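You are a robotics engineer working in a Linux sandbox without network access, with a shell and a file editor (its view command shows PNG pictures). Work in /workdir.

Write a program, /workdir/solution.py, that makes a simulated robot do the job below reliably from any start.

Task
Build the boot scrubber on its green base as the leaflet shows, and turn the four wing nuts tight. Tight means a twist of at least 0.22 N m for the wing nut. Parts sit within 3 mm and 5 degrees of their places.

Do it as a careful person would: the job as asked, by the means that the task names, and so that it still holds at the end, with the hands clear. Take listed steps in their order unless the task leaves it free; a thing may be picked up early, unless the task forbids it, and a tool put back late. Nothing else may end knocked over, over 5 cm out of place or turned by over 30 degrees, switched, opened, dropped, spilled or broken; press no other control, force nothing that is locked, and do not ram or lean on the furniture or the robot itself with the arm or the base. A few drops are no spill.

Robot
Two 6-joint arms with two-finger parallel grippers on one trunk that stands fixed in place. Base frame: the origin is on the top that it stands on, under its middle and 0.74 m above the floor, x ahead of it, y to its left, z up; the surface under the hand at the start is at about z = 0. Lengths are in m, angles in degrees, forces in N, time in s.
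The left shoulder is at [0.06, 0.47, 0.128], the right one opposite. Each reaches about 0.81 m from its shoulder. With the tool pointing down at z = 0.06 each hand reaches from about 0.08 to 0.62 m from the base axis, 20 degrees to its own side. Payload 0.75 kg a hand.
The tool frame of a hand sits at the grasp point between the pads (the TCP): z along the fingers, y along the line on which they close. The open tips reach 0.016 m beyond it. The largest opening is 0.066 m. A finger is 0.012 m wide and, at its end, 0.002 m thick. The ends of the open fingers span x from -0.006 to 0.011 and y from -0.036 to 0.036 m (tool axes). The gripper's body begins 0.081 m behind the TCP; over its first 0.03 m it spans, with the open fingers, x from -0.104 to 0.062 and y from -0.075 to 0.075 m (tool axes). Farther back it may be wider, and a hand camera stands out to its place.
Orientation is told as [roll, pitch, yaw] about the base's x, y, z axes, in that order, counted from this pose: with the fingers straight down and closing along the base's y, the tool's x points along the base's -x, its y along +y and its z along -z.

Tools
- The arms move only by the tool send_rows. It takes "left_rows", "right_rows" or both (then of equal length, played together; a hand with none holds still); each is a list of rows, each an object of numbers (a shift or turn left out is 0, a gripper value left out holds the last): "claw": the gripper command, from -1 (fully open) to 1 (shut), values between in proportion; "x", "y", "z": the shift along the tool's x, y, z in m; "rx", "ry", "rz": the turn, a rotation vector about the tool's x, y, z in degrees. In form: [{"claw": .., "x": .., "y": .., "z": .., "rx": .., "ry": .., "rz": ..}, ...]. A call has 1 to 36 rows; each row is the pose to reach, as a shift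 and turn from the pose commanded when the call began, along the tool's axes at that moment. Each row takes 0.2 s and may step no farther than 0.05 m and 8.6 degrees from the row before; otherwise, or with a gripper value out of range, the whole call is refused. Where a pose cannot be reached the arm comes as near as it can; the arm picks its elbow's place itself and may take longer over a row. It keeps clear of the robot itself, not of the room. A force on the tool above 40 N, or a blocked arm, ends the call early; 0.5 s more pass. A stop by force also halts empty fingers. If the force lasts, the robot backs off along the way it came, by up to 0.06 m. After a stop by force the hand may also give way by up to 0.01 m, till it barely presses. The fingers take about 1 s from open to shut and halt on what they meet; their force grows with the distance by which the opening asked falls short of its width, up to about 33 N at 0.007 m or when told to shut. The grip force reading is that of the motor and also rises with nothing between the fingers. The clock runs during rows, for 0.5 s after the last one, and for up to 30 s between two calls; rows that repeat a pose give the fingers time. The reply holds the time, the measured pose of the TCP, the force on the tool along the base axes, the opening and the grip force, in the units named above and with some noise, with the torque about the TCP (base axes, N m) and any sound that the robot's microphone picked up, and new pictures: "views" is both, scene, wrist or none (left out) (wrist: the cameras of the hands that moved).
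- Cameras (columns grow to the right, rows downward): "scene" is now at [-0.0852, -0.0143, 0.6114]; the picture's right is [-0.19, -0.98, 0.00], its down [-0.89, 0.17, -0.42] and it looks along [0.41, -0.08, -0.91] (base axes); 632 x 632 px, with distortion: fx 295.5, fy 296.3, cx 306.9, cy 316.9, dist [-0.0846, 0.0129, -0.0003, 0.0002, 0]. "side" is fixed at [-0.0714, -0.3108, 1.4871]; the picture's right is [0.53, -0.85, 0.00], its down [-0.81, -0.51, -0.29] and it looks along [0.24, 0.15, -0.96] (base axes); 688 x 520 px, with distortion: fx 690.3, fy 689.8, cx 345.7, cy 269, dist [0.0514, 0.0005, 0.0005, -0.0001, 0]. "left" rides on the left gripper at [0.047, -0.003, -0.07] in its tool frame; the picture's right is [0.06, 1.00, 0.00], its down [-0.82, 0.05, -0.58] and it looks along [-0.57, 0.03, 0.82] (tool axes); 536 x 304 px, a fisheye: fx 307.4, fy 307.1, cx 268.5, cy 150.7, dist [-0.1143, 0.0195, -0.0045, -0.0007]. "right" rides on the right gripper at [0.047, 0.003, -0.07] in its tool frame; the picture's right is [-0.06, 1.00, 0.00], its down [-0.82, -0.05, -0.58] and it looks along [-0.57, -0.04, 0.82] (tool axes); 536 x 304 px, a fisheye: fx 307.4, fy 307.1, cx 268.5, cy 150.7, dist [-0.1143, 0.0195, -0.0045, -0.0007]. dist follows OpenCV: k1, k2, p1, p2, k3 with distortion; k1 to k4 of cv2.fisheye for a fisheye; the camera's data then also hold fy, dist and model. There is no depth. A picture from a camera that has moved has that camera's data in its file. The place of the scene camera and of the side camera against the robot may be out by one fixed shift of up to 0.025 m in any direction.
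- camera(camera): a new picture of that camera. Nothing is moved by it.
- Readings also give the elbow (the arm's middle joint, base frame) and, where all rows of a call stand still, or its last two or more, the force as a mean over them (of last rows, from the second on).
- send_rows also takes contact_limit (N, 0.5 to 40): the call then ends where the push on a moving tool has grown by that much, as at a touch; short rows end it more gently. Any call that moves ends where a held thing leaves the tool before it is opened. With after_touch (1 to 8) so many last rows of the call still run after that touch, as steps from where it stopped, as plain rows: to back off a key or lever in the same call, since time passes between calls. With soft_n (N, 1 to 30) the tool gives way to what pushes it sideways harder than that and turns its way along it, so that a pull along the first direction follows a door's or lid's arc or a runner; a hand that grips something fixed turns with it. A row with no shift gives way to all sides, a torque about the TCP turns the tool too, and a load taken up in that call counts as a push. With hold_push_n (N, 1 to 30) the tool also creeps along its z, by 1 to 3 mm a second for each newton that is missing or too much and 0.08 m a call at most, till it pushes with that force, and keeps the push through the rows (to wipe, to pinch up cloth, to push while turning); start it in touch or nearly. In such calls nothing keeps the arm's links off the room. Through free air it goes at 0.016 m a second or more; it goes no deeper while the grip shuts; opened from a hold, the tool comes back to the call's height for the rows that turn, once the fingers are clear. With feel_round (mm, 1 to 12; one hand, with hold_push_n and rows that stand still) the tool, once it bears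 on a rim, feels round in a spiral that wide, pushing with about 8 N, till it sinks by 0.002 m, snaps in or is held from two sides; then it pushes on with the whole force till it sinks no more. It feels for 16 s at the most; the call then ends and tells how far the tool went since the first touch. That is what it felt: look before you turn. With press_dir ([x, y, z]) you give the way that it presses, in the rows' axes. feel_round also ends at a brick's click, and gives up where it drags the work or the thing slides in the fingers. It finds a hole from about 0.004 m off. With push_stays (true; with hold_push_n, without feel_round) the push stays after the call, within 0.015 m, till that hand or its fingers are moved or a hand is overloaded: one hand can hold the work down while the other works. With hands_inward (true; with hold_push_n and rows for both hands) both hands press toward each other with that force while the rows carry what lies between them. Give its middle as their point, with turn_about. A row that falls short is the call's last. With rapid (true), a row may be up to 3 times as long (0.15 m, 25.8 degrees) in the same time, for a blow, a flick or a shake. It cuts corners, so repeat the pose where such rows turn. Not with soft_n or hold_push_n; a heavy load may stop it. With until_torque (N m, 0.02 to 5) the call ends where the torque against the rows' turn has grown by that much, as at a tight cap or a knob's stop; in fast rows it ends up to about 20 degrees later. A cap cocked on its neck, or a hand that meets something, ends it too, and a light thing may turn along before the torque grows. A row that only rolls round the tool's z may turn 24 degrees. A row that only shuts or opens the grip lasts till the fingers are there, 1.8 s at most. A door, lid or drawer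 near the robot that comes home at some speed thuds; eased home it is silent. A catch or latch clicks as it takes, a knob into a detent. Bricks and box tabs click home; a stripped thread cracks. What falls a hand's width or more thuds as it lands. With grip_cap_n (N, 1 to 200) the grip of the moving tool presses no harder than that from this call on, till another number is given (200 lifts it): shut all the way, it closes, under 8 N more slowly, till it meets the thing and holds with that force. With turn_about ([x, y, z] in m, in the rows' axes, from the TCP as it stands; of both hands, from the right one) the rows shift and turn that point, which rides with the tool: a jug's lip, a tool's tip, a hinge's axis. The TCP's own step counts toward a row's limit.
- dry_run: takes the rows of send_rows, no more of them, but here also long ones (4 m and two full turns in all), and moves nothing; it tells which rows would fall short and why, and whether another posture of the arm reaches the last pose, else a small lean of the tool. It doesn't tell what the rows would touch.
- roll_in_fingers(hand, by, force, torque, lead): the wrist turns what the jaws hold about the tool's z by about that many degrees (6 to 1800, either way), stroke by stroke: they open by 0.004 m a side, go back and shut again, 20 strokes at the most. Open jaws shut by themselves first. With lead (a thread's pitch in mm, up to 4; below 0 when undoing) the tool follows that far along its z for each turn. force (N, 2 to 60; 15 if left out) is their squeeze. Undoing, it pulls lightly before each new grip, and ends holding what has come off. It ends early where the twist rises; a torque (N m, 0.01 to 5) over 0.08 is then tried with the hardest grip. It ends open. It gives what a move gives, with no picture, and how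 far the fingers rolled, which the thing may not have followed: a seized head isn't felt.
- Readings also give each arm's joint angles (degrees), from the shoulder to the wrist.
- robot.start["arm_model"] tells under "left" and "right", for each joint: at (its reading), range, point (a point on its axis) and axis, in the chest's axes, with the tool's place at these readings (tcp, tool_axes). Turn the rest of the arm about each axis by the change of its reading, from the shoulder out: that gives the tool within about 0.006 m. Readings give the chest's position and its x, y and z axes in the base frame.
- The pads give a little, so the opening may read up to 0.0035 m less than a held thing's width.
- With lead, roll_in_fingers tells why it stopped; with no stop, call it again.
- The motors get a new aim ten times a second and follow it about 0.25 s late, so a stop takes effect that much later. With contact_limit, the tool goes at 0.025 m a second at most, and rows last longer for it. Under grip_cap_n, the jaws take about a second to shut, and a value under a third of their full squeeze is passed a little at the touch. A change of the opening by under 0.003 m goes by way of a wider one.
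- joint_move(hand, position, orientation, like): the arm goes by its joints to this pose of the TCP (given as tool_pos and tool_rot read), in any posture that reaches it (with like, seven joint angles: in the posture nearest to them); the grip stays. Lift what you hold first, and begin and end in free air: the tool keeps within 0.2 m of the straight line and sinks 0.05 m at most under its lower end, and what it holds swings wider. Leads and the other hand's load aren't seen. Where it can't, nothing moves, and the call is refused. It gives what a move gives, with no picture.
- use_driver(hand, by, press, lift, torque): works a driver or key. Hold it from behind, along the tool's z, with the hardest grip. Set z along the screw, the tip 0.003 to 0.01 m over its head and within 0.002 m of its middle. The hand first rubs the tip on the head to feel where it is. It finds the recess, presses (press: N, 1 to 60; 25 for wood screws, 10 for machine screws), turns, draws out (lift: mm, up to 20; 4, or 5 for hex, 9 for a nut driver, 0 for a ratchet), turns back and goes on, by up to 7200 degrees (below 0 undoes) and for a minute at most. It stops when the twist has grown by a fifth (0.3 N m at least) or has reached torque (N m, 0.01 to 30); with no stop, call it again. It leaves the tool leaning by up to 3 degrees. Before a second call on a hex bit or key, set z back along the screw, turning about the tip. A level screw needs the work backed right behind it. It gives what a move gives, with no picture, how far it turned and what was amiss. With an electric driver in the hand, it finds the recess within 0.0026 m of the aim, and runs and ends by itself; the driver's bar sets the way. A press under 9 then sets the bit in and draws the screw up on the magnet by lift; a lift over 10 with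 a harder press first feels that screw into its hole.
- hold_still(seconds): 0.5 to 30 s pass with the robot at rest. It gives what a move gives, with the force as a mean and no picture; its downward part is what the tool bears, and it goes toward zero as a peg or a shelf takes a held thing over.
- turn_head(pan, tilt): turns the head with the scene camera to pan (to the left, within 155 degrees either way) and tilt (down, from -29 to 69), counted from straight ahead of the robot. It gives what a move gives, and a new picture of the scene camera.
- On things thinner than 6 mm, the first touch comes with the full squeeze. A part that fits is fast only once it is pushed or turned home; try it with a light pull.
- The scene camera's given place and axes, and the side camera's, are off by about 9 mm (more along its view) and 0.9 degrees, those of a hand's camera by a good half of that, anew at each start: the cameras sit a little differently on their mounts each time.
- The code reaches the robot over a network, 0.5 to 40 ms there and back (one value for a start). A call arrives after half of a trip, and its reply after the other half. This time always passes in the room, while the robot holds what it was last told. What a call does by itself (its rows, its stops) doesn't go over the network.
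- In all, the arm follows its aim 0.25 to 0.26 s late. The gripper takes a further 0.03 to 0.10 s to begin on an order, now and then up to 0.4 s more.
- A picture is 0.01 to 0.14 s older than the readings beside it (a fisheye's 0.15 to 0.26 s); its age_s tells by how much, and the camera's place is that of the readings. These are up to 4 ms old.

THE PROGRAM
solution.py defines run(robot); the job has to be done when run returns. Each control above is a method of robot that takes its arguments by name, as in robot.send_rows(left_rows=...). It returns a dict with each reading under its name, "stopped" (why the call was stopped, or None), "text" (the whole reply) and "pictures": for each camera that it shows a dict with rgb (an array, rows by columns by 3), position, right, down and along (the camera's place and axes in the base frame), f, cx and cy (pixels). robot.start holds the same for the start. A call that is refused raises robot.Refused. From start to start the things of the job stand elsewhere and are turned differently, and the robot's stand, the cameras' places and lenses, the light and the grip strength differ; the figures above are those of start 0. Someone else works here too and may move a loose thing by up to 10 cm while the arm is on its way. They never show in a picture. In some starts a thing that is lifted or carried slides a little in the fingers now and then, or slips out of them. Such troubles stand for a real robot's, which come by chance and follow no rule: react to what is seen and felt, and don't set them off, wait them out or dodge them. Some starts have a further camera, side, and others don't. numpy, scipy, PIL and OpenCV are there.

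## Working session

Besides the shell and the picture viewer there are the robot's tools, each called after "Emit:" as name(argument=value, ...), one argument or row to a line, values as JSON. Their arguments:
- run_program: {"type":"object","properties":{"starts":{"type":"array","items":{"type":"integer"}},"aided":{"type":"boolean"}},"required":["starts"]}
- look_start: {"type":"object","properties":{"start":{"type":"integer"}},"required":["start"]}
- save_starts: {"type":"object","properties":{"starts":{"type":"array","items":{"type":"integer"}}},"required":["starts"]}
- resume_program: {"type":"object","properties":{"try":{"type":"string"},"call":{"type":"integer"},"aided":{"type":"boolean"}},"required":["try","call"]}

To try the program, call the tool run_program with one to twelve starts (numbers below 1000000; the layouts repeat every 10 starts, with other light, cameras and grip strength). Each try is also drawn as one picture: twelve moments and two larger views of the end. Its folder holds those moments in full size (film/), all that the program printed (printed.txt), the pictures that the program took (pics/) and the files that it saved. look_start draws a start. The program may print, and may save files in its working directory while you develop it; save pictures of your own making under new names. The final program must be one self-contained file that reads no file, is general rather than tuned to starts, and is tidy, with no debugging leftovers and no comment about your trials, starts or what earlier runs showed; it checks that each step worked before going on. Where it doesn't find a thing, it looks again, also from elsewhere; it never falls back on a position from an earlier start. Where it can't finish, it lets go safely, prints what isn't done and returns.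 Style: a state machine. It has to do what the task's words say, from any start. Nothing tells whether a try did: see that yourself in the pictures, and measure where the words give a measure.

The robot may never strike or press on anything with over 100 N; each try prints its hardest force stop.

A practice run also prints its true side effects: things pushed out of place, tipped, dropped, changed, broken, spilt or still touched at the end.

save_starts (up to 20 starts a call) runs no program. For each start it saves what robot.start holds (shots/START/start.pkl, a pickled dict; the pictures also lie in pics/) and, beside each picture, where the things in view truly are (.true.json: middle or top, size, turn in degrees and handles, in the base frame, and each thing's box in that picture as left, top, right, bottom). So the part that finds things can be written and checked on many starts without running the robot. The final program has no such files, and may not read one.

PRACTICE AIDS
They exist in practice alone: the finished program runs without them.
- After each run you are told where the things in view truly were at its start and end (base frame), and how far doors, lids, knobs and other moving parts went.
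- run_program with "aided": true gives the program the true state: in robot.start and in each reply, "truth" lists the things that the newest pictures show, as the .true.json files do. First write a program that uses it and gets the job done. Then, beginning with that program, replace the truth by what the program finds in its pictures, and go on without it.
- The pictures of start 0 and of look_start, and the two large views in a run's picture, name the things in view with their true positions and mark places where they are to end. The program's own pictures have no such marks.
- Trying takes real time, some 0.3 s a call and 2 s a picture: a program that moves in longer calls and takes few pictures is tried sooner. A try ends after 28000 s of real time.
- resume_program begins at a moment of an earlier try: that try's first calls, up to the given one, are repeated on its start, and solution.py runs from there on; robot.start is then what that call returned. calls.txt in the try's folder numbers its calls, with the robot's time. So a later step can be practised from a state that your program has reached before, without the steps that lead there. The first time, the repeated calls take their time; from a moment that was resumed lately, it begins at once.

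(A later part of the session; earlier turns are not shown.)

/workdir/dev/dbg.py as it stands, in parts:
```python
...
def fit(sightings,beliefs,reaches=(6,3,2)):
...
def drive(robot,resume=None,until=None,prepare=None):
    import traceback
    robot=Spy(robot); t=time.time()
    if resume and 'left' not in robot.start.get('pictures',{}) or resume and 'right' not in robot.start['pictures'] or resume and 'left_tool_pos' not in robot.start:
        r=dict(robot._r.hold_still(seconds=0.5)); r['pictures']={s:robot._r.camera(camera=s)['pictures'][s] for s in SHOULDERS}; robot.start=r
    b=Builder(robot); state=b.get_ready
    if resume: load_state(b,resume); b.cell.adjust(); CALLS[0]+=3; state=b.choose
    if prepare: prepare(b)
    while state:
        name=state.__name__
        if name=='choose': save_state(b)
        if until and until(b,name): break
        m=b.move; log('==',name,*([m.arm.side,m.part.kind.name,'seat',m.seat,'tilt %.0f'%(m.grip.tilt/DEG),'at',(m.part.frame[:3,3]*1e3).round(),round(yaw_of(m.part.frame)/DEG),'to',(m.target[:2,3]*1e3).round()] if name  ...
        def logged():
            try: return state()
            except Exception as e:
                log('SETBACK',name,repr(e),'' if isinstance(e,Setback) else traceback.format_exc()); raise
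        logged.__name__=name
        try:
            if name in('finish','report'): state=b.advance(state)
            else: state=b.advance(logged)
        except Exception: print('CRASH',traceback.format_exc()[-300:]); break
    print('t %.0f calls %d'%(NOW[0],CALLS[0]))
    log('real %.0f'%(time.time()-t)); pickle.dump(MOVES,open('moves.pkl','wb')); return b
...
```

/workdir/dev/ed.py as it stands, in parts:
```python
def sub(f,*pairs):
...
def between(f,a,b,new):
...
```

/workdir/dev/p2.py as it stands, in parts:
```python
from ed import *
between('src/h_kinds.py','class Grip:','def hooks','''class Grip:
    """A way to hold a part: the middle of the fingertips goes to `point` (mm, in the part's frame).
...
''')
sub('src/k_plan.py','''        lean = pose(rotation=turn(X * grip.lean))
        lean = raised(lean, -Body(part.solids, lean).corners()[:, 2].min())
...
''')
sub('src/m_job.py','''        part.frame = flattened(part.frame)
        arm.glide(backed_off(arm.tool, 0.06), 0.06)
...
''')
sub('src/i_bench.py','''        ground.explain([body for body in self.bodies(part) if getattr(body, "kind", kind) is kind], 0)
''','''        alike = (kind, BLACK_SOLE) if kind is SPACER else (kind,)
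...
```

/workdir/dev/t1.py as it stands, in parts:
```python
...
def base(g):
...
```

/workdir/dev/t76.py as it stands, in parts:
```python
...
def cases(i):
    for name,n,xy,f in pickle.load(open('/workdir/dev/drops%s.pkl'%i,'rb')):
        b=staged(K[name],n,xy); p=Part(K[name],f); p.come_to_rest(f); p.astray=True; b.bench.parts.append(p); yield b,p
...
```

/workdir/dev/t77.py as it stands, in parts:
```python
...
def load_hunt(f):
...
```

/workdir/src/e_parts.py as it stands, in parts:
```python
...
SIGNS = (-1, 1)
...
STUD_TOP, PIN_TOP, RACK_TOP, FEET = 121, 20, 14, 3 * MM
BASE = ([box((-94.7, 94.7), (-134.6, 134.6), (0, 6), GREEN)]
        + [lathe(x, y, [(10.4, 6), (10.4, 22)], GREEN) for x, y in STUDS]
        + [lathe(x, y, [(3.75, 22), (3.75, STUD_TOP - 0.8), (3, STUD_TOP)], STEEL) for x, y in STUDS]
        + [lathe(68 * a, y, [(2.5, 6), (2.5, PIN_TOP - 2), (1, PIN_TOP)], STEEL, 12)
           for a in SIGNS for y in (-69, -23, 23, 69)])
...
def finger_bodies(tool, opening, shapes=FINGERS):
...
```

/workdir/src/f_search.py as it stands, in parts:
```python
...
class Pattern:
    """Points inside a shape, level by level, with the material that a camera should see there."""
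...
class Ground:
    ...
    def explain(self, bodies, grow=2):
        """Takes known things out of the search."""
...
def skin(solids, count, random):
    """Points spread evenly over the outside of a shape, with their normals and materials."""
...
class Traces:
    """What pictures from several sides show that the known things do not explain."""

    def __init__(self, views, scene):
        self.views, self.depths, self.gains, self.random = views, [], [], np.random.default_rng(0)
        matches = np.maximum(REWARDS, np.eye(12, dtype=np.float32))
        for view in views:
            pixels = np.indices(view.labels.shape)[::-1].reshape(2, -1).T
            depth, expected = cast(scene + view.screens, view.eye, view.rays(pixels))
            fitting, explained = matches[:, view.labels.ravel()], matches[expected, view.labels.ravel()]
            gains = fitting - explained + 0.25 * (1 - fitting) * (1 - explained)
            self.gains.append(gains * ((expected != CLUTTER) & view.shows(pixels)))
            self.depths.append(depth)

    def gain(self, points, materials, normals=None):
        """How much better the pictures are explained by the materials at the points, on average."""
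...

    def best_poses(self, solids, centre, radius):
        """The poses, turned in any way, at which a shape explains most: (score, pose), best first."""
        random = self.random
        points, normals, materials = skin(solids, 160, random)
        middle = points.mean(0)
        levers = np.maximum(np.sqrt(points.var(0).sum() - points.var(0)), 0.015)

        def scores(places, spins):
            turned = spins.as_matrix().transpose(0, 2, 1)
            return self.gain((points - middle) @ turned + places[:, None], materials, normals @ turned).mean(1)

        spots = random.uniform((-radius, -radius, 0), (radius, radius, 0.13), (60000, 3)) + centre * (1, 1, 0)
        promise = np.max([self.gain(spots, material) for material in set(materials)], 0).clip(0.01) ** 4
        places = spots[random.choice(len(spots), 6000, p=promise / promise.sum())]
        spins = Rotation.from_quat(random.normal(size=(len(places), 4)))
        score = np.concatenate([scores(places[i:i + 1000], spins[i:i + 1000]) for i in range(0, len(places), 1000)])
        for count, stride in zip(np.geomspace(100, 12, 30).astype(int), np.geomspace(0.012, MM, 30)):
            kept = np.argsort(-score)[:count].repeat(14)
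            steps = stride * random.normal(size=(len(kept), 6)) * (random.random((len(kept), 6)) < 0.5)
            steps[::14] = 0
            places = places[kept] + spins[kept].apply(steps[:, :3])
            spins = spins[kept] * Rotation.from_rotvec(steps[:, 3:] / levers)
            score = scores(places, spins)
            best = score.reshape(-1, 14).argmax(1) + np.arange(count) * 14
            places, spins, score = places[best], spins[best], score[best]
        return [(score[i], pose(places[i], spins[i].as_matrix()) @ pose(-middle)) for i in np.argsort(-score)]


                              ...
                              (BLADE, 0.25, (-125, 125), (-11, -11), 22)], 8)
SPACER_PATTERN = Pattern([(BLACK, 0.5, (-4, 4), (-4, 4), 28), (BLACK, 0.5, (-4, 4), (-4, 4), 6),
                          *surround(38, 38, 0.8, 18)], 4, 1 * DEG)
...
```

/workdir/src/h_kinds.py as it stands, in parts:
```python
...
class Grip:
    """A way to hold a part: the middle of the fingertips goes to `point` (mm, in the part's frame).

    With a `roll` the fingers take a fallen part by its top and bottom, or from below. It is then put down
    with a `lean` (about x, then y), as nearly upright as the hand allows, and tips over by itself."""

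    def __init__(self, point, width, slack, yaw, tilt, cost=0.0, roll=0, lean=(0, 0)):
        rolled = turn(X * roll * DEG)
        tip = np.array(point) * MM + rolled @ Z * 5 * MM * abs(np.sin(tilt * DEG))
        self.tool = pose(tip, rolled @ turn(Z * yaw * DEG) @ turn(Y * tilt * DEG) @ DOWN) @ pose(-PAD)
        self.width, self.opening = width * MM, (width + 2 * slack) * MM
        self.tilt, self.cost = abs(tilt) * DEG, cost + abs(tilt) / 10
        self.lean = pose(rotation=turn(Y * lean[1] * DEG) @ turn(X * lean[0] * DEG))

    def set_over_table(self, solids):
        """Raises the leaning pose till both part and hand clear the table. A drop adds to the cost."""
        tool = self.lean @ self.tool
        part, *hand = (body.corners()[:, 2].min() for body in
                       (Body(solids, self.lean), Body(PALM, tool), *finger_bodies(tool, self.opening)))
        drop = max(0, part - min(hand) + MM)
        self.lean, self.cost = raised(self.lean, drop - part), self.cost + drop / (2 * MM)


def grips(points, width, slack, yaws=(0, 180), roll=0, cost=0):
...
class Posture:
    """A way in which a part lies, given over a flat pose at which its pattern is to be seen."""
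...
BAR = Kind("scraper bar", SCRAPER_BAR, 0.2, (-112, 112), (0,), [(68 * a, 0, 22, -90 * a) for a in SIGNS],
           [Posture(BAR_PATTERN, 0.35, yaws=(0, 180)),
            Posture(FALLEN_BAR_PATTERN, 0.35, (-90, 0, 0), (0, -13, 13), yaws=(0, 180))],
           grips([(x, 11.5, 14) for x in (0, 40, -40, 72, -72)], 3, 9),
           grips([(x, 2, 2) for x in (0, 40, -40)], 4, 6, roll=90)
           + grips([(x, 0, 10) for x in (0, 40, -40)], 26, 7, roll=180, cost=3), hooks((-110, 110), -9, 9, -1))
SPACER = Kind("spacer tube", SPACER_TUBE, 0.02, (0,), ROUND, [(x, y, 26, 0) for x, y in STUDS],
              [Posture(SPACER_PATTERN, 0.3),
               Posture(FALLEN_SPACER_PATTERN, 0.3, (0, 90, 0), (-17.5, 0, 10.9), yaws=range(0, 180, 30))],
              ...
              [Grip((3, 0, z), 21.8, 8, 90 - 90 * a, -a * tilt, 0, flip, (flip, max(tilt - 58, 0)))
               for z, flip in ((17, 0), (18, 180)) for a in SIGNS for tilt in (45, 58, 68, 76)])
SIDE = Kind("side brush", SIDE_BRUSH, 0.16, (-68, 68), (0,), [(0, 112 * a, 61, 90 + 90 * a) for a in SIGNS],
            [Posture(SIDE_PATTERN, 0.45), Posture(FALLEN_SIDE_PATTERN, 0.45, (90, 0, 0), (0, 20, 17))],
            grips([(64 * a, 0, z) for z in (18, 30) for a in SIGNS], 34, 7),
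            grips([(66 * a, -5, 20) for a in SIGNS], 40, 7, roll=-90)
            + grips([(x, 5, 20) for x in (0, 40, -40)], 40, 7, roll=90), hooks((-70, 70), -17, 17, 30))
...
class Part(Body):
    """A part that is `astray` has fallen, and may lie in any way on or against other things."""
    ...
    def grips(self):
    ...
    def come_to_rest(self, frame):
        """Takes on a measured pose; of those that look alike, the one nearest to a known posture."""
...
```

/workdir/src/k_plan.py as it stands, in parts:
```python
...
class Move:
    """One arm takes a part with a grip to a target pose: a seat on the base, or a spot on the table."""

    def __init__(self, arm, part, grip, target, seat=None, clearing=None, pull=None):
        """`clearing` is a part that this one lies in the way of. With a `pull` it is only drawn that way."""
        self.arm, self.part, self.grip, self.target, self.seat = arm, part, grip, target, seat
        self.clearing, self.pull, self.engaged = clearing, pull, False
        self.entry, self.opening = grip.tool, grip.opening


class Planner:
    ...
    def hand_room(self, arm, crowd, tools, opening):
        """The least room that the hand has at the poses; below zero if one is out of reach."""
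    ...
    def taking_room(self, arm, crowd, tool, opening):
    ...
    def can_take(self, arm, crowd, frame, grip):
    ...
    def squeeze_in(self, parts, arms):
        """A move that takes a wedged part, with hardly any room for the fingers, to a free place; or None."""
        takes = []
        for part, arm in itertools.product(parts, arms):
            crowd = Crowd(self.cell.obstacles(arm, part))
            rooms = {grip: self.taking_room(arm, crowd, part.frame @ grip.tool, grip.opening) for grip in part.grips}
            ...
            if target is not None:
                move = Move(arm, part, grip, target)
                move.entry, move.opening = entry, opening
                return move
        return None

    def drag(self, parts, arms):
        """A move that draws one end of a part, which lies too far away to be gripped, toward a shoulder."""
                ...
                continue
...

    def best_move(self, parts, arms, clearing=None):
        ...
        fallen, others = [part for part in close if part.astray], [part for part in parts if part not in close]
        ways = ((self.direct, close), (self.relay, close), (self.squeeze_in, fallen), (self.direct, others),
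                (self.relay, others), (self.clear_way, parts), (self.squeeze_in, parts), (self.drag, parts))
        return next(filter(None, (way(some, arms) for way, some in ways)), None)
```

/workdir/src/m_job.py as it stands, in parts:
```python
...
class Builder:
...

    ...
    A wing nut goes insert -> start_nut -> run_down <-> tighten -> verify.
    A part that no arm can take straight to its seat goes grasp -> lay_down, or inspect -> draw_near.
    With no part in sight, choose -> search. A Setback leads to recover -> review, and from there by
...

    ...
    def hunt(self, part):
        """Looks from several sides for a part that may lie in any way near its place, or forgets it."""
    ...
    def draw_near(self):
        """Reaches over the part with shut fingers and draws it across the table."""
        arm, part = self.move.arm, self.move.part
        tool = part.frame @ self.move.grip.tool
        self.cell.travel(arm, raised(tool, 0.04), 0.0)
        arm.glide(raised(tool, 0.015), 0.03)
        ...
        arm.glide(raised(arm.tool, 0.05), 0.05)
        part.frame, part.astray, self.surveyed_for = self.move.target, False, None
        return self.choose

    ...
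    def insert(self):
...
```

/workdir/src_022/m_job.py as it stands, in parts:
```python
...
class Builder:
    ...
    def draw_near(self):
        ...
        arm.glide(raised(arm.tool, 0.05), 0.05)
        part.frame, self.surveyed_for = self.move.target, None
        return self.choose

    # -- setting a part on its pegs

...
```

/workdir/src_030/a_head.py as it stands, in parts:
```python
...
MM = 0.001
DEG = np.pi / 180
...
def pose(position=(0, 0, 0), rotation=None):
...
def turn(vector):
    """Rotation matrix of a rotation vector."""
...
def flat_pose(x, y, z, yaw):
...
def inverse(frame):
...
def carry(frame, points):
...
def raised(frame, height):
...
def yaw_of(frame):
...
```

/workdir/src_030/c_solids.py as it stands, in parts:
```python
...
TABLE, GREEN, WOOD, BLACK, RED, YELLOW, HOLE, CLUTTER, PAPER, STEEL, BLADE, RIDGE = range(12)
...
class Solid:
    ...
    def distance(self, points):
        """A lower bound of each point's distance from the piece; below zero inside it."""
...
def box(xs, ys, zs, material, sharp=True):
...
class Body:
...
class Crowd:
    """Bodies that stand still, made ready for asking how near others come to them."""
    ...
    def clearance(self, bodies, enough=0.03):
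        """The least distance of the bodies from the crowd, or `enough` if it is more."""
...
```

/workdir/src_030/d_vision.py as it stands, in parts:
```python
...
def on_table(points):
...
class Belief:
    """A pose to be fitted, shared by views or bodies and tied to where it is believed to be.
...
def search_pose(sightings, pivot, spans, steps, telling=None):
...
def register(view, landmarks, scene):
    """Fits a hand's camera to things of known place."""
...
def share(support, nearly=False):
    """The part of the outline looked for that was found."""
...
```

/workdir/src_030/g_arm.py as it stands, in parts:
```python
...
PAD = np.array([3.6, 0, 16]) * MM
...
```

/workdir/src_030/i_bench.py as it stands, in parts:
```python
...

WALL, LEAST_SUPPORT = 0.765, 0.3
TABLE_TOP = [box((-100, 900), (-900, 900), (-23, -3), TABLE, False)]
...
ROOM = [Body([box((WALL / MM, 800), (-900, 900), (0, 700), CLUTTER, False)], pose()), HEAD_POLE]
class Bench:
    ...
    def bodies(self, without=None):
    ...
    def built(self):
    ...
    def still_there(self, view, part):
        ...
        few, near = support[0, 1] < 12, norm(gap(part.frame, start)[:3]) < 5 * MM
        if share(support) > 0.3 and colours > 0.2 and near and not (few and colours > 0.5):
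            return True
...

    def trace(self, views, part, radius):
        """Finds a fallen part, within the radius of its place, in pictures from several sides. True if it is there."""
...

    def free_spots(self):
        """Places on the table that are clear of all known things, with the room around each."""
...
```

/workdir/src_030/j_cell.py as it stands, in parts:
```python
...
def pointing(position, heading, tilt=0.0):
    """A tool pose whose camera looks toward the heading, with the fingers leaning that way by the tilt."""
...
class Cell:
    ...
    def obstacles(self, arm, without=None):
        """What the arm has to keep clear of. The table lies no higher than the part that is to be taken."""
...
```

```bash
cd /workdir; cp -r src src_031; cat > /tmp/e7.py <<'E'
import sys; sys.path.insert(0,'/workdir/dev')
from ed import *
# A: trace
sub('src/f_search.py','''    """What pictures from several sides show that the known things do not explain."""

    def __init__(self, views, scene):
        self.views, self.depths, self.gains, self.random = views, [], [], np.random.default_rng(0)
''','''    """What pictures from several sides show that the known things do not explain, but a missing shape may."""

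    def __init__(self, views, scene, solids):
        self.views, self.depths, self.gains, self.random = views, [], [], np.random.default_rng(0)
        self.points, self.normals, self.materials = skin(solids, 160, self.random)
        self.middle = self.points.mean(0)
''')
between('src/f_search.py','    def best_poses(self, solids, centre, radius):','        for count, stride in zip(np.geomspace','''    def scores(self, places, spins):
        turned = spins.as_matrix().transpose(0, 2, 1)
        return self.gain((self.points - self.middle) @ turned + places[:, None], self.materials, self.normals @ turned).mean(1)

    def score(self, frame):
        return self.scores(carry(frame, [self.middle]), Rotation.from_matrix([frame[:3, :3]]))[0]

    def best_poses(self, centre, radius):
        """The poses, turned in any way, at which the shape explains most, best first."""
        random, variance = self.random, self.points.var(0)
        levers = np.maximum(np.sqrt(variance.sum() - variance), 0.015)
        spots = random.uniform((-radius, -radius, 0), (radius, radius, 0.13), (60000, 3)) + centre * (1, 1, 0)
        promise = np.max([self.gain(spots, material) for material in set(self.materials)], 0).clip(0.01) ** 4
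        places = spots[random.choice(len(spots), 6000, p=promise / promise.sum())]
        spins = Rotation.from_quat(random.normal(size=(len(places), 4)))
        score = np.concatenate([self.scores(places[i:i + 1000], spins[i:i + 1000]) for i in range(0, len(places), 1000)])
''')
sub('src/f_search.py','score = scores(places, spins)','score = self.scores(places, spins)',
'return [(score[i], pose(places[i], spins[i].as_matrix()) @ pose(-middle)) for i in np.argsort(-score)]',
'return [pose(places[i], spins[i].as_matrix()) @ pose(-self.middle) for i in np.argsort(-score)]',
'SPACER_PATTERN = Pattern([(BLACK, 0.5, (-4, 4), (-4, 4), 28)','''UPTURNED_BAR_PATTERN = Pattern([(STEEL, 0.3, (-88, 88), (-12, -4), 11), (STEEL, 0.3, (-88, 88), (8, 16), 12),
                                (BLADE, 0.2, (98, 125), (8, 16), 12), (BLADE, 0.2, (-125, -98), (8, 16), 12)], 8)
SPACER_PATTERN = Pattern([(BLACK, 0.5, (-4, 4), (-4, 4), 28)''')
between('src/i_bench.py','    def trace(self, views, part, radius):','    def free_spots(self):','''    def lying_flat(self, kind, frame, middle):
        """The ways near a pose in which a part can lie flat on the table or on the base's plate: (posture, flat pose)."""
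        spot = carry(frame, middle)
        on_plate = BASE[0].distance(carry(inverse(self.base.frame), spot) * (1, 1, 0)) <= 0
        for posture, half in itertools.product(kind.postures, (0, np.pi) if kind in (BAR, SIDE) else (0,)):
            flat = max((frame @ likeness @ inverse(posture.rest) for likeness in kind.likenesses), key=lambda each: each[2, 2])
            flat = flat_pose(*spot[:2], posture.level + on_plate * PLATE_TOP, yaw_of(flat) + half)
            yield posture, flat @ pose(-carry(posture.rest, middle) * (1, 1, 0))

    def trace(self, views, part, radius):
        """Finds a fallen part, within the radius of its place, in pictures from several sides. True if it is there."""
        scene, trials = self.bodies(part), []
        for view in views:
            register(view, self.built(), scene)
        table = Body(TABLE_TOP, pose(Z * 3 * MM))
        traces, things = Traces(views, scene + ROOM + [table], part.solids), Crowd(scene + [table])

        def weigh(trial, belief, bonus=0.0):
            support = share(fit([(view, trial, scene + [trial]) for view in views], [belief], (10, 7, 5, 3, 2)))
            score, off_contact = traces.score(trial.frame), max(abs(things.clearance([trial])) - 3 * MM, 0)
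            trials.append((min(support + score / 2 + bonus - 25 * off_contact, 3 * score), trial.frame))

        frames = traces.best_poses(part.frame[:3, 3], radius)[:6]
        for frame in frames:
            trial = Part(part.kind, frame)
            weigh(trial, Belief([trial], 4 * MM, 6 * DEG))
        for frame in (frames[0], max(trials, key=lambda pair: pair[0])[1]):
            for posture, flat in self.lying_flat(part.kind, frame, traces.middle):
                trial = Part(part.kind, flat @ posture.rest)
                search_pose([(view, trial, scene + [trial]) for view in views], flat, (0.016, 0.016, 0, 0, 0, 0), (2 * MM,) * 6)
                pivot = trial.frame @ inverse(posture.rest)
                weigh(trial, Belief([trial], np.array([4, 4, 0.5]) * MM, (posture.wobble, 0.3 * DEG, 8 * DEG), pivot), 0.12)
        merit, frame = max(trials, key=lambda pair: pair[0])
        if merit > 0.7:
            part.come_to_rest(frame)
        return merit > 0.7

''')
sub('src/i_bench.py','WALL, LEAST_SUPPORT = 0.765, 0.3','WALL, PLATE_TOP, LEAST_SUPPORT = 0.765, FEET + 6 * MM, 0.3',
'if share(support) > 0.3 and colours > 0.2 and near','if share(support) > max(0.3, 0.5 - colours) and near')
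# B, D
sub('src/h_kinds.py','''(0, -13, 13), yaws=(0, 180))],''','''(0, -13, 13), yaws=(0, 180)),
            Posture(UPTURNED_BAR_PATTERN, 0.35, (129.4, 0, 0), (0, 12.4, 12.6), yaws=(0, 180))],''',
'''           + grips([(x, 0, 10) for x in (0, 40, -40)], 26, 7, roll=180, cost=3), hooks''',
'''           + grips([(x, 0, 10) for x in (0, 40, -40)], 26, 7, roll=180, cost=3)
           + [grip for grip in grips([(108 * a, -1, 2) for a in SIGNS], 4, 6, roll=-90, cost=8) if grip.tilt < 20 * DEG],
           hooks''',
'''for a in SIGNS for tilt in (45, 58, 68, 76)])''','''for a in SIGNS for tilt in (45, 58, 68, 76)]
              + [Grip((0, 4, 17.5), 35, 6, yaw, tilt, 14, 90, (0, 90), -90) for yaw in (0, 180) for tilt in range(-30, 31, 15)])''',
'roll=0, lean=(0, 0)):\n','roll=0, lean=(0, 0), spin=0):\n',
'''        self.width, self.opening = width''','''        self.tool = flat_pose(0, 0, 0, spin * DEG) @ self.tool
        self.width, self.opening = width''',
'''as nearly upright as the hand allows, and tips over by itself."""''','''as nearly upright as the hand allows, and tips over by itself.
    `spin` turns the whole grip about the part's own axis."""''')
# C
sub('src/k_plan.py','''    def drag(self, parts, arms):''','''    def shove(self, parts, arms):
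        """A move that pushes a part, which the fingers cannot get around, into the open; or None."""
        for length, part, arm in itertools.product((0.04, 0.08, 0.12), parts, arms):
            crowd, things = Crowd(self.cell.obstacles(arm, part)), Crowd(self.bench.bodies(part) + ROOM)
            corners, least = part.corners(), min(things.clearance([part]), 0) - MM
            for heading in yaw_of(part.frame) + np.arange(0, 360, 180 if len(part.kind.holes) > 1 else 30) * DEG:
                way = turn(Z * heading) @ X
                frames = [pose(way * done) @ part.frame for done in np.arange(0.01, length + MM, 0.01)]
                if (things.clearance([Body(part.solids, frame) for frame in frames]) < least or not on_table(frames[-1][:3, 3])
                        or not any(self.can_take(arm, crowd, frames[-1], grip) for grip in part.grips)):
                    continue
                rear = corners[corners @ way < (corners @ way).min() + 8 * MM]
                tip = np.r_[rear.mean(0)[:2] - 0.016 * way[:2], rear[:, 2].min() + 2 * MM]
                for tilt, quarter in itertools.product((0, 20, 35), range(4)):
                    tool, pull = pointing(tip, heading + quarter * np.pi / 2, tilt * DEG) @ pose(-PAD), way * (length + 0.01)
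                    tools = [raised(tool, 0.04), *between(tool, pose(pull) @ tool, np.linspace(0, 1, 6))]
                    if (Crowd([part]).clearance(finger_bodies(tool, 0)) > 2 * MM
                            and min(self.taking_room(arm, crowd, tool, 0), self.hand_room(arm, crowd, tools, 0)) > 1.5 * MM):
                        return Move(arm, part, part.grips[0], frames[-1], pull=pull, entry=inverse(part.frame) @ tool)
        return None

    def drag(self, parts, arms):''',
'''seat=None, clearing=None, pull=None):
        """`clearing` is a part that this one lies in the way of. With a `pull` it is only drawn that way."""''',
'''seat=None, clearing=None, pull=None, entry=None, opening=None):
        """`clearing` is a part that this one lies in the way of. With a `pull` it is only slid that way.

        `entry` and `opening` tell how the fingers come to the part, where that differs from the grip."""''',
'self.entry, self.opening = grip.tool, grip.opening','self.entry, self.opening = grip.tool if entry is None else entry, opening or grip.opening',
'''                move = Move(arm, part, grip, target)
                move.entry, move.opening = entry, opening
                return move
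''','''                return Move(arm, part, grip, target, entry=entry, opening=opening)
''',
'''        ways = ((self.direct, close), (self.relay, close), (self.squeeze_in, fallen), (self.direct, others),
                (self.relay, others), (self.clear_way, parts), (self.squeeze_in, parts), (self.drag, parts))''',
'''        ways = ((self.direct, close), (self.relay, close), (self.squeeze_in, fallen), (self.shove, fallen),
                (self.direct, others), (self.relay, others), (self.clear_way, parts), (self.drag, parts),
                (self.squeeze_in, parts), (self.shove, parts))''')
sub('src/m_job.py','''        """Reaches over the part with shut fingers and draws it across the table."""
        arm, part = self.move.arm, self.move.part
        tool = part.frame @ self.move.grip.tool
''','''        """Sets the shut fingers behind the part and slides it along."""
        arm, part = self.move.arm, self.move.part
        tool = part.frame @ self.move.entry
        self.planner.failed_grips.append(tool)
''','''        part.frame, part.astray, self.surveyed_for = self.move.target, False, None
''','''        part.frame, self.surveyed_for = self.move.target, None
        if part.astray:
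            self.hunt(part)
''','draw_near','slide')
E
python3 /tmp/e7.py; cd dev; sed -i "s/'draw_near'/'slide'/" dbg.py; cat > t78.py <<'E'
from t77 import *
if __name__=='__main__':
    for f in sorted(glob.glob('/workdir/runs/%s*/hunt_*.pkl'%sys.argv[2]))[int(sys.argv[1])::2]:
        B,V,p,r=load_hunt(f); box={}
        def tr(fr,ev,arg):
            if ev=='return' and fr.f_code.co_name=='trace': box.update(fr.f_locals)
        sys.setprofile(tr); ok=B.trace(V,p,r); sys.setprofile(None)
        T=box['trials']; i=int(np.argmax([t[0] for t in T])); fr=T[i][1]; c=carry(fr,p.solids[0].middle)
        print(re.findall(r'start(\d+)',f)[0],re.findall(r'hunt_(\d+)',f)[0],p.kind.name[:6],len(V),'free %.2f flat %.2f'%(max(t[0] for t in T[:6]),max(t[0] for t in T[6:])),(c*1e3).round(),fr[2,:3].round(1),'cl %.0f'%(box['things'].clearance([Part(p.kind,fr)])*1e3),'' if ok else 'FAIL',flush=True)
E
export OMP_NUM_THREADS=1 OPENBLAS_NUM_THREADS=1; python3 t78.py 0 031 > /tmp/o1 2>&1 & python3 t78.py 1 031 >/tmp/o2 2>&1; wait; sort /tmp/o1 /tmp/o2
```

```text
1000 175 red so 3 free 1.34 flat 0.76 [ 316. -121.   26.] [-0.  -0.5  0.9] cl -4 
1000 211 red so 4 free 1.23 flat 0.73 [ 317. -117.   25.] [-0.  -0.3  1. ] cl -7 
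1000 319 black  2 free 1.45 flat 1.04 [ 319. -205.   26.] [ 0.  -0.4  0.9] cl -1 
1000 350 black  3 free 1.27 flat 0.99 [ 319. -200.   25.] [-0.  -0.3  1. ] cl -3 
1000 637 spacer 2 free 0.69 flat 0.95 [ 279. -271.   26.] [0. 0. 1.] cl 0 
1001 171 red so 3 free 1.34 flat 0.89 [342. 116.  34.] [ 0.  -0.9 -0.4] cl -1 
1001 302 scrape 3 free 0.61 flat 0.51 [246. 107.  52.] [0.  0.8 0.6] cl -10 FAIL
1001 621 side b 4 free 1.18 flat 0.89 [284. -79.  24.] [-0.1  0.   1. ] cl -1 
1002 401 spacer 3 free 1.18 flat 1.18 [458. -54.   9.] [-0.9  0.5 -0.1] cl -3 
1002 437 spacer 3 free 1.15 flat 0.96 [456. -55.   7.] [-1.   0.2  0.1] cl -5 
1002 824 wing n 3 free -0.26 flat -0.91 [ 520. -331.  103.] [ 0.4 -0.9 -0.2] cl 30 FAIL
1003 427 spacer 3 free 0.76 flat 0.64 [252. 196.  39.] [-1.   0.1  0. ] cl -1 
1003 502 spacer 2 free 0.94 flat 0.57 [270. 197.  37.] [-0.9  0.5  0.2] cl 0 
1004 158 red so 4 free 1.32 flat 0.76 [321.  52.  26.] [-0.  -0.4  0.9] cl -1 
1004 280 scrape 2 free 1.22 flat 1.35 [420. 359.  13.] [ 0. -1.  0.] cl 0 
1004 364 scrape 3 free 0.81 flat 1.10 [490.  33.  12.] [-0.   0.8 -0.6] cl -3 
1004 389 scrape 3 free 0.79 flat 1.07 [490.  33.  12.] [ 0.   0.8 -0.6] cl -2 
1004 409 scrape 3 free 0.94 flat 1.08 [490.  34.  12.] [ 0.   0.8 -0.6] cl -3 
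1005 398 spacer 4 free 0.87 flat 0.95 [303. 155.  20.] [-1. -0. -0.] cl 0 
1005 682 cover  3 free 1.33 flat 1.44 [ 329. -161.    4.] [-0.  0.  1.] cl -0 
1006 106 red so 2 free 1.27 flat 1.39 [384. 422.   8.] [0. 0. 1.] cl -0 
1006 329 spacer 4 free 1.05 flat 1.14 [270.  -3.  11.] [-1. -0.  0.] cl -0 
1006 623 side b 3 free 1.36 flat 1.47 [ 343. -125.   20.] [-0. -0.  1.] cl -1 
1006 708 cover  2 free 1.31 flat 1.42 [ 297. -292.   18.] [0. 0. 1.] cl 3 
1006 793 cover  2 free 1.03 flat 0.71 [301. 160.  55.] [-0.  -0.4  0.9] cl -9 
1006 825 cover  4 free 1.32 flat 0.61 [192. 171.  40.] [-0.4  0.1  0.9] cl -1 
1007 156 black  3 free 1.31 flat 0.92 [323. 156.  27.] [-0.  -0.3  0.9] cl -1 
1007 317 scrape 3 free 0.22 flat -1.30 [533.  19. 143.] [-0.9  0.3 -0.3] cl 11 FAIL
1008 191 red so 3 free 1.41 flat 1.53 [ 313. -145.   23.] [ 0.  -1.  -0.1] cl 0 
1008 364 scrape 4 free 0.28 flat 0.47 [ 191. -151.    1.] [-0.  0.  1.] cl -1 FAIL
1008 402 scrape 4 free 0.31 flat 0.98 [ 186. -154.   10.] [ 0.   0.8 -0.6] cl -1 
1008 458 scrape 4 free 0.31 flat 1.00 [ 188. -153.   10.] [-0.   0.8 -0.6] cl -2 
1009 155 red so 3 free 1.42 flat 1.54 [318.  40.  23.] [-0.  -1.  -0.1] cl 0 
1009 557 side b 3 free 1.25 flat 1.37 [ 300. -133.   20.] [-0.  0.  1.] cl 0 
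1012 293 scrape 3 free 0.65 flat 0.32 [274.  50.  42.] [-0.3  0.   1. ] cl -3 FAIL
1012 323 scrape 3 free 0.69 flat 0.23 [274.  49.  39.] [-0.3  0.1  0.9] cl -4 FAIL
1012 347 scrape 3 free 0.68 flat 0.33 [252.  26.  69.] [ 0.3  0.8 -0.5] cl -0 FAIL
1012 371 scrape 3 free 0.79 flat 0.35 [261.  34.  70.] [ 0.3  0.8 -0.6] cl -0 
1012 404 scrape 3 free 1.10 flat 0.59 [278.  47.  33.] [-0.2 -1.   0.1] cl -2 
1012 540 spacer 3 free 1.21 flat 1.25 [ 372. -269.   11.] [-1. -0.  0.] cl -0 
1012 750 side b 3 free 1.15 flat 1.27 [ 278. -228.   19.] [0. 0. 1.] cl -1 
1015 273 scrape 3 free 0.84 flat 1.17 [529. 107.   2.] [0. 0. 1.] cl -4 
1015 358 spacer 4 free 0.99 flat 1.03 [328. -98.  17.] [-0. -0.  1.] cl -0 
1015 381 spacer 3 free 0.70 flat 1.03 [329. -98.  17.] [-0.  0.  1.] cl -0 
1015 409 spacer 4 free 1.02 flat 1.12 [329. -98.  17.] [ 0. -0.  1.] cl -0 
1015 435 spacer 3 free 0.65 flat 1.07 [329. -98.  17.] [-0. -0.  1.] cl -0 
1015 828 cover  4 free 0.86 flat 1.02 [ 320. -101.    4.] [0. 0. 1.] cl -0 
1015 857 cover  3 free 1.21 flat 1.29 [319. -98.   4.] [-0. -0.  1.] cl 0 
1015 893 cover  4 free 1.26 flat 1.34 [318. -96.   4.] [0. 0. 1.] cl -0 
```

```bash
cd /workdir; ls; ls dev; wc -l src/*; cat dev/mk.py; cat dev/lint.py
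```

```text
dev
pics
runs
shots
solution.py
src
src_020
src_022
src_024
src_028
src_029
src_030
src_031
start0
v
ba.py
base4.pkl
base4b.pkl
dbg.py
drops1.pkl
drops2.pkl
e1.py
e10.py
e11.py
e12.py
e13.py
e14.py
e15.py
e16.py
e2.py
e3.py
e4.py
e5.py
e6.py
e7.py
e8.py
e9.py
ed.py
ends.py
exp_head.py
geo.py
kin.py
lg.sh
lib.py
lint.py
mk.py
mont.py
nutcases.pkl
p1.py
p2.py
rec.py
t1.py
t10.py
t11.py
t12.py
t13.py
t14.py
t15.py
t16.py
t17.py
t18.py
t19.py
t2.py
t20.py
t21.py
t22.py
t23.py
t24.py
t25.py
t26.py
t27.py
t28.py
t29.py
t3.py
t30.py
t31.py
t32.py
t33.py
t34.py
t35.py
t36.py
t37.py
t4.py
t40.py
t41.py
t42.py
t43.py
t44.py
t45.py
t46.py
t47.py
t48.py
t49.py
t5.py
t50.py
t51.py
t52.py
t53.py
t54.py
t55.py
t56.py
t57.py
t58.py
t59.py
t6.py
t60.py
t61.py
t62.py
t63.py
t64.py
t65.py
t66.py
t67.py
t68.py
t69.py
t7.py
t70.py
t71.py
t72.py
t73.py
t74.py
t75.py
t76.py
t77.py
t78.py
t8.py
t9.py
    84 src/a_head.py
    51 src/b_kinematics.py
   121 src/c_solids.py
   304 src/d_vision.py
    66 src/e_parts.py
   213 src/f_search.py
   200 src/g_arm.py
   143 src/h_kinds.py
   245 src/i_bench.py
   345 src/j_cell.py
   227 src/k_plan.py
   633 src/m_job.py
  2632 total
"""mk.py exp.py: builds a stand-alone solution.py from src + dev helpers + the experiment"""
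import sys,re,glob
src=''.join(open(f).read() for f in sorted(glob.glob('/workdir/src/[a-z]_*.py')))
extra='''
import pickle,time,os,sys
np.set_printoptions(precision=3,suppress=True,linewidth=170)
R0=np.diag([-1.,1,-1])
def tool(r,side): return pose(r[side+'_tool_pos'],Rotation.from_euler('xyz',r[side+'_tool_rot'],degrees=True).as_matrix()@R0)
'''
for f in sys.argv[1:]:
    t=open(f).read().split("if __name__==")[0]
    extra+=re.sub(r'^from (lib|dbg|kin|t\d+|e\d+) import \*\n','',t,flags=re.M)
open('/workdir/solution.py','w').write(src+(extra if sys.argv[1:] else ''))
import ast,builtins,re,collections
s=open('/workdir/solution.py').read(); t=ast.parse(s)
defined=set(dir(builtins)); 
for n in ast.walk(t):
    if isinstance(n,(ast.FunctionDef,ast.ClassDef)): defined.add(n.name)
    elif isinstance(n,ast.arg): defined.add(n.arg)
    elif isinstance(n,ast.Name) and isinstance(n.ctx,ast.Store): defined.add(n.id)
    elif isinstance(n,ast.alias): defined.add((n.asname or n.name).split('.')[0])
    elif isinstance(n,ast.ExceptHandler) and n.name: defined.add(n.name)
print('undefined',{n.id for n in ast.walk(t) if isinstance(n,ast.Name) and n.id not in defined})
words=collections.Counter(re.findall(r'\w+',s))
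print('used once',[d for d in defined-set(dir(builtins)) if words[d]==1])
for f in ast.walk(t):
    if isinstance(f,ast.FunctionDef):
        st={n.id for n in ast.walk(f) if isinstance(n,ast.Name) and isinstance(n.ctx,ast.Store)}|{a.arg for a in f.args.args}
        ld={n.id for n in ast.walk(f) if isinstance(n,ast.Name) and isinstance(n.ctx,ast.Load)}
        if st-ld-{'_','self'}: print('unused in',f.name,st-ld-{'_','self'})
print('attrs once',[a for a in {n.attr for n in ast.walk(t) if isinstance(n,ast.Attribute) and isinstance(n.ctx,ast.Store)} if words[a]==1])
print('lines',s.count('\n'),'longest',max(map(len,s.splitlines())),'over 125:',sum(len(l)>125 for l in s.splitlines()))
print([l for l in s.splitlines() if re.search(r'\bopen\(|pickle|truth|imwrite|print\(',l)])
```

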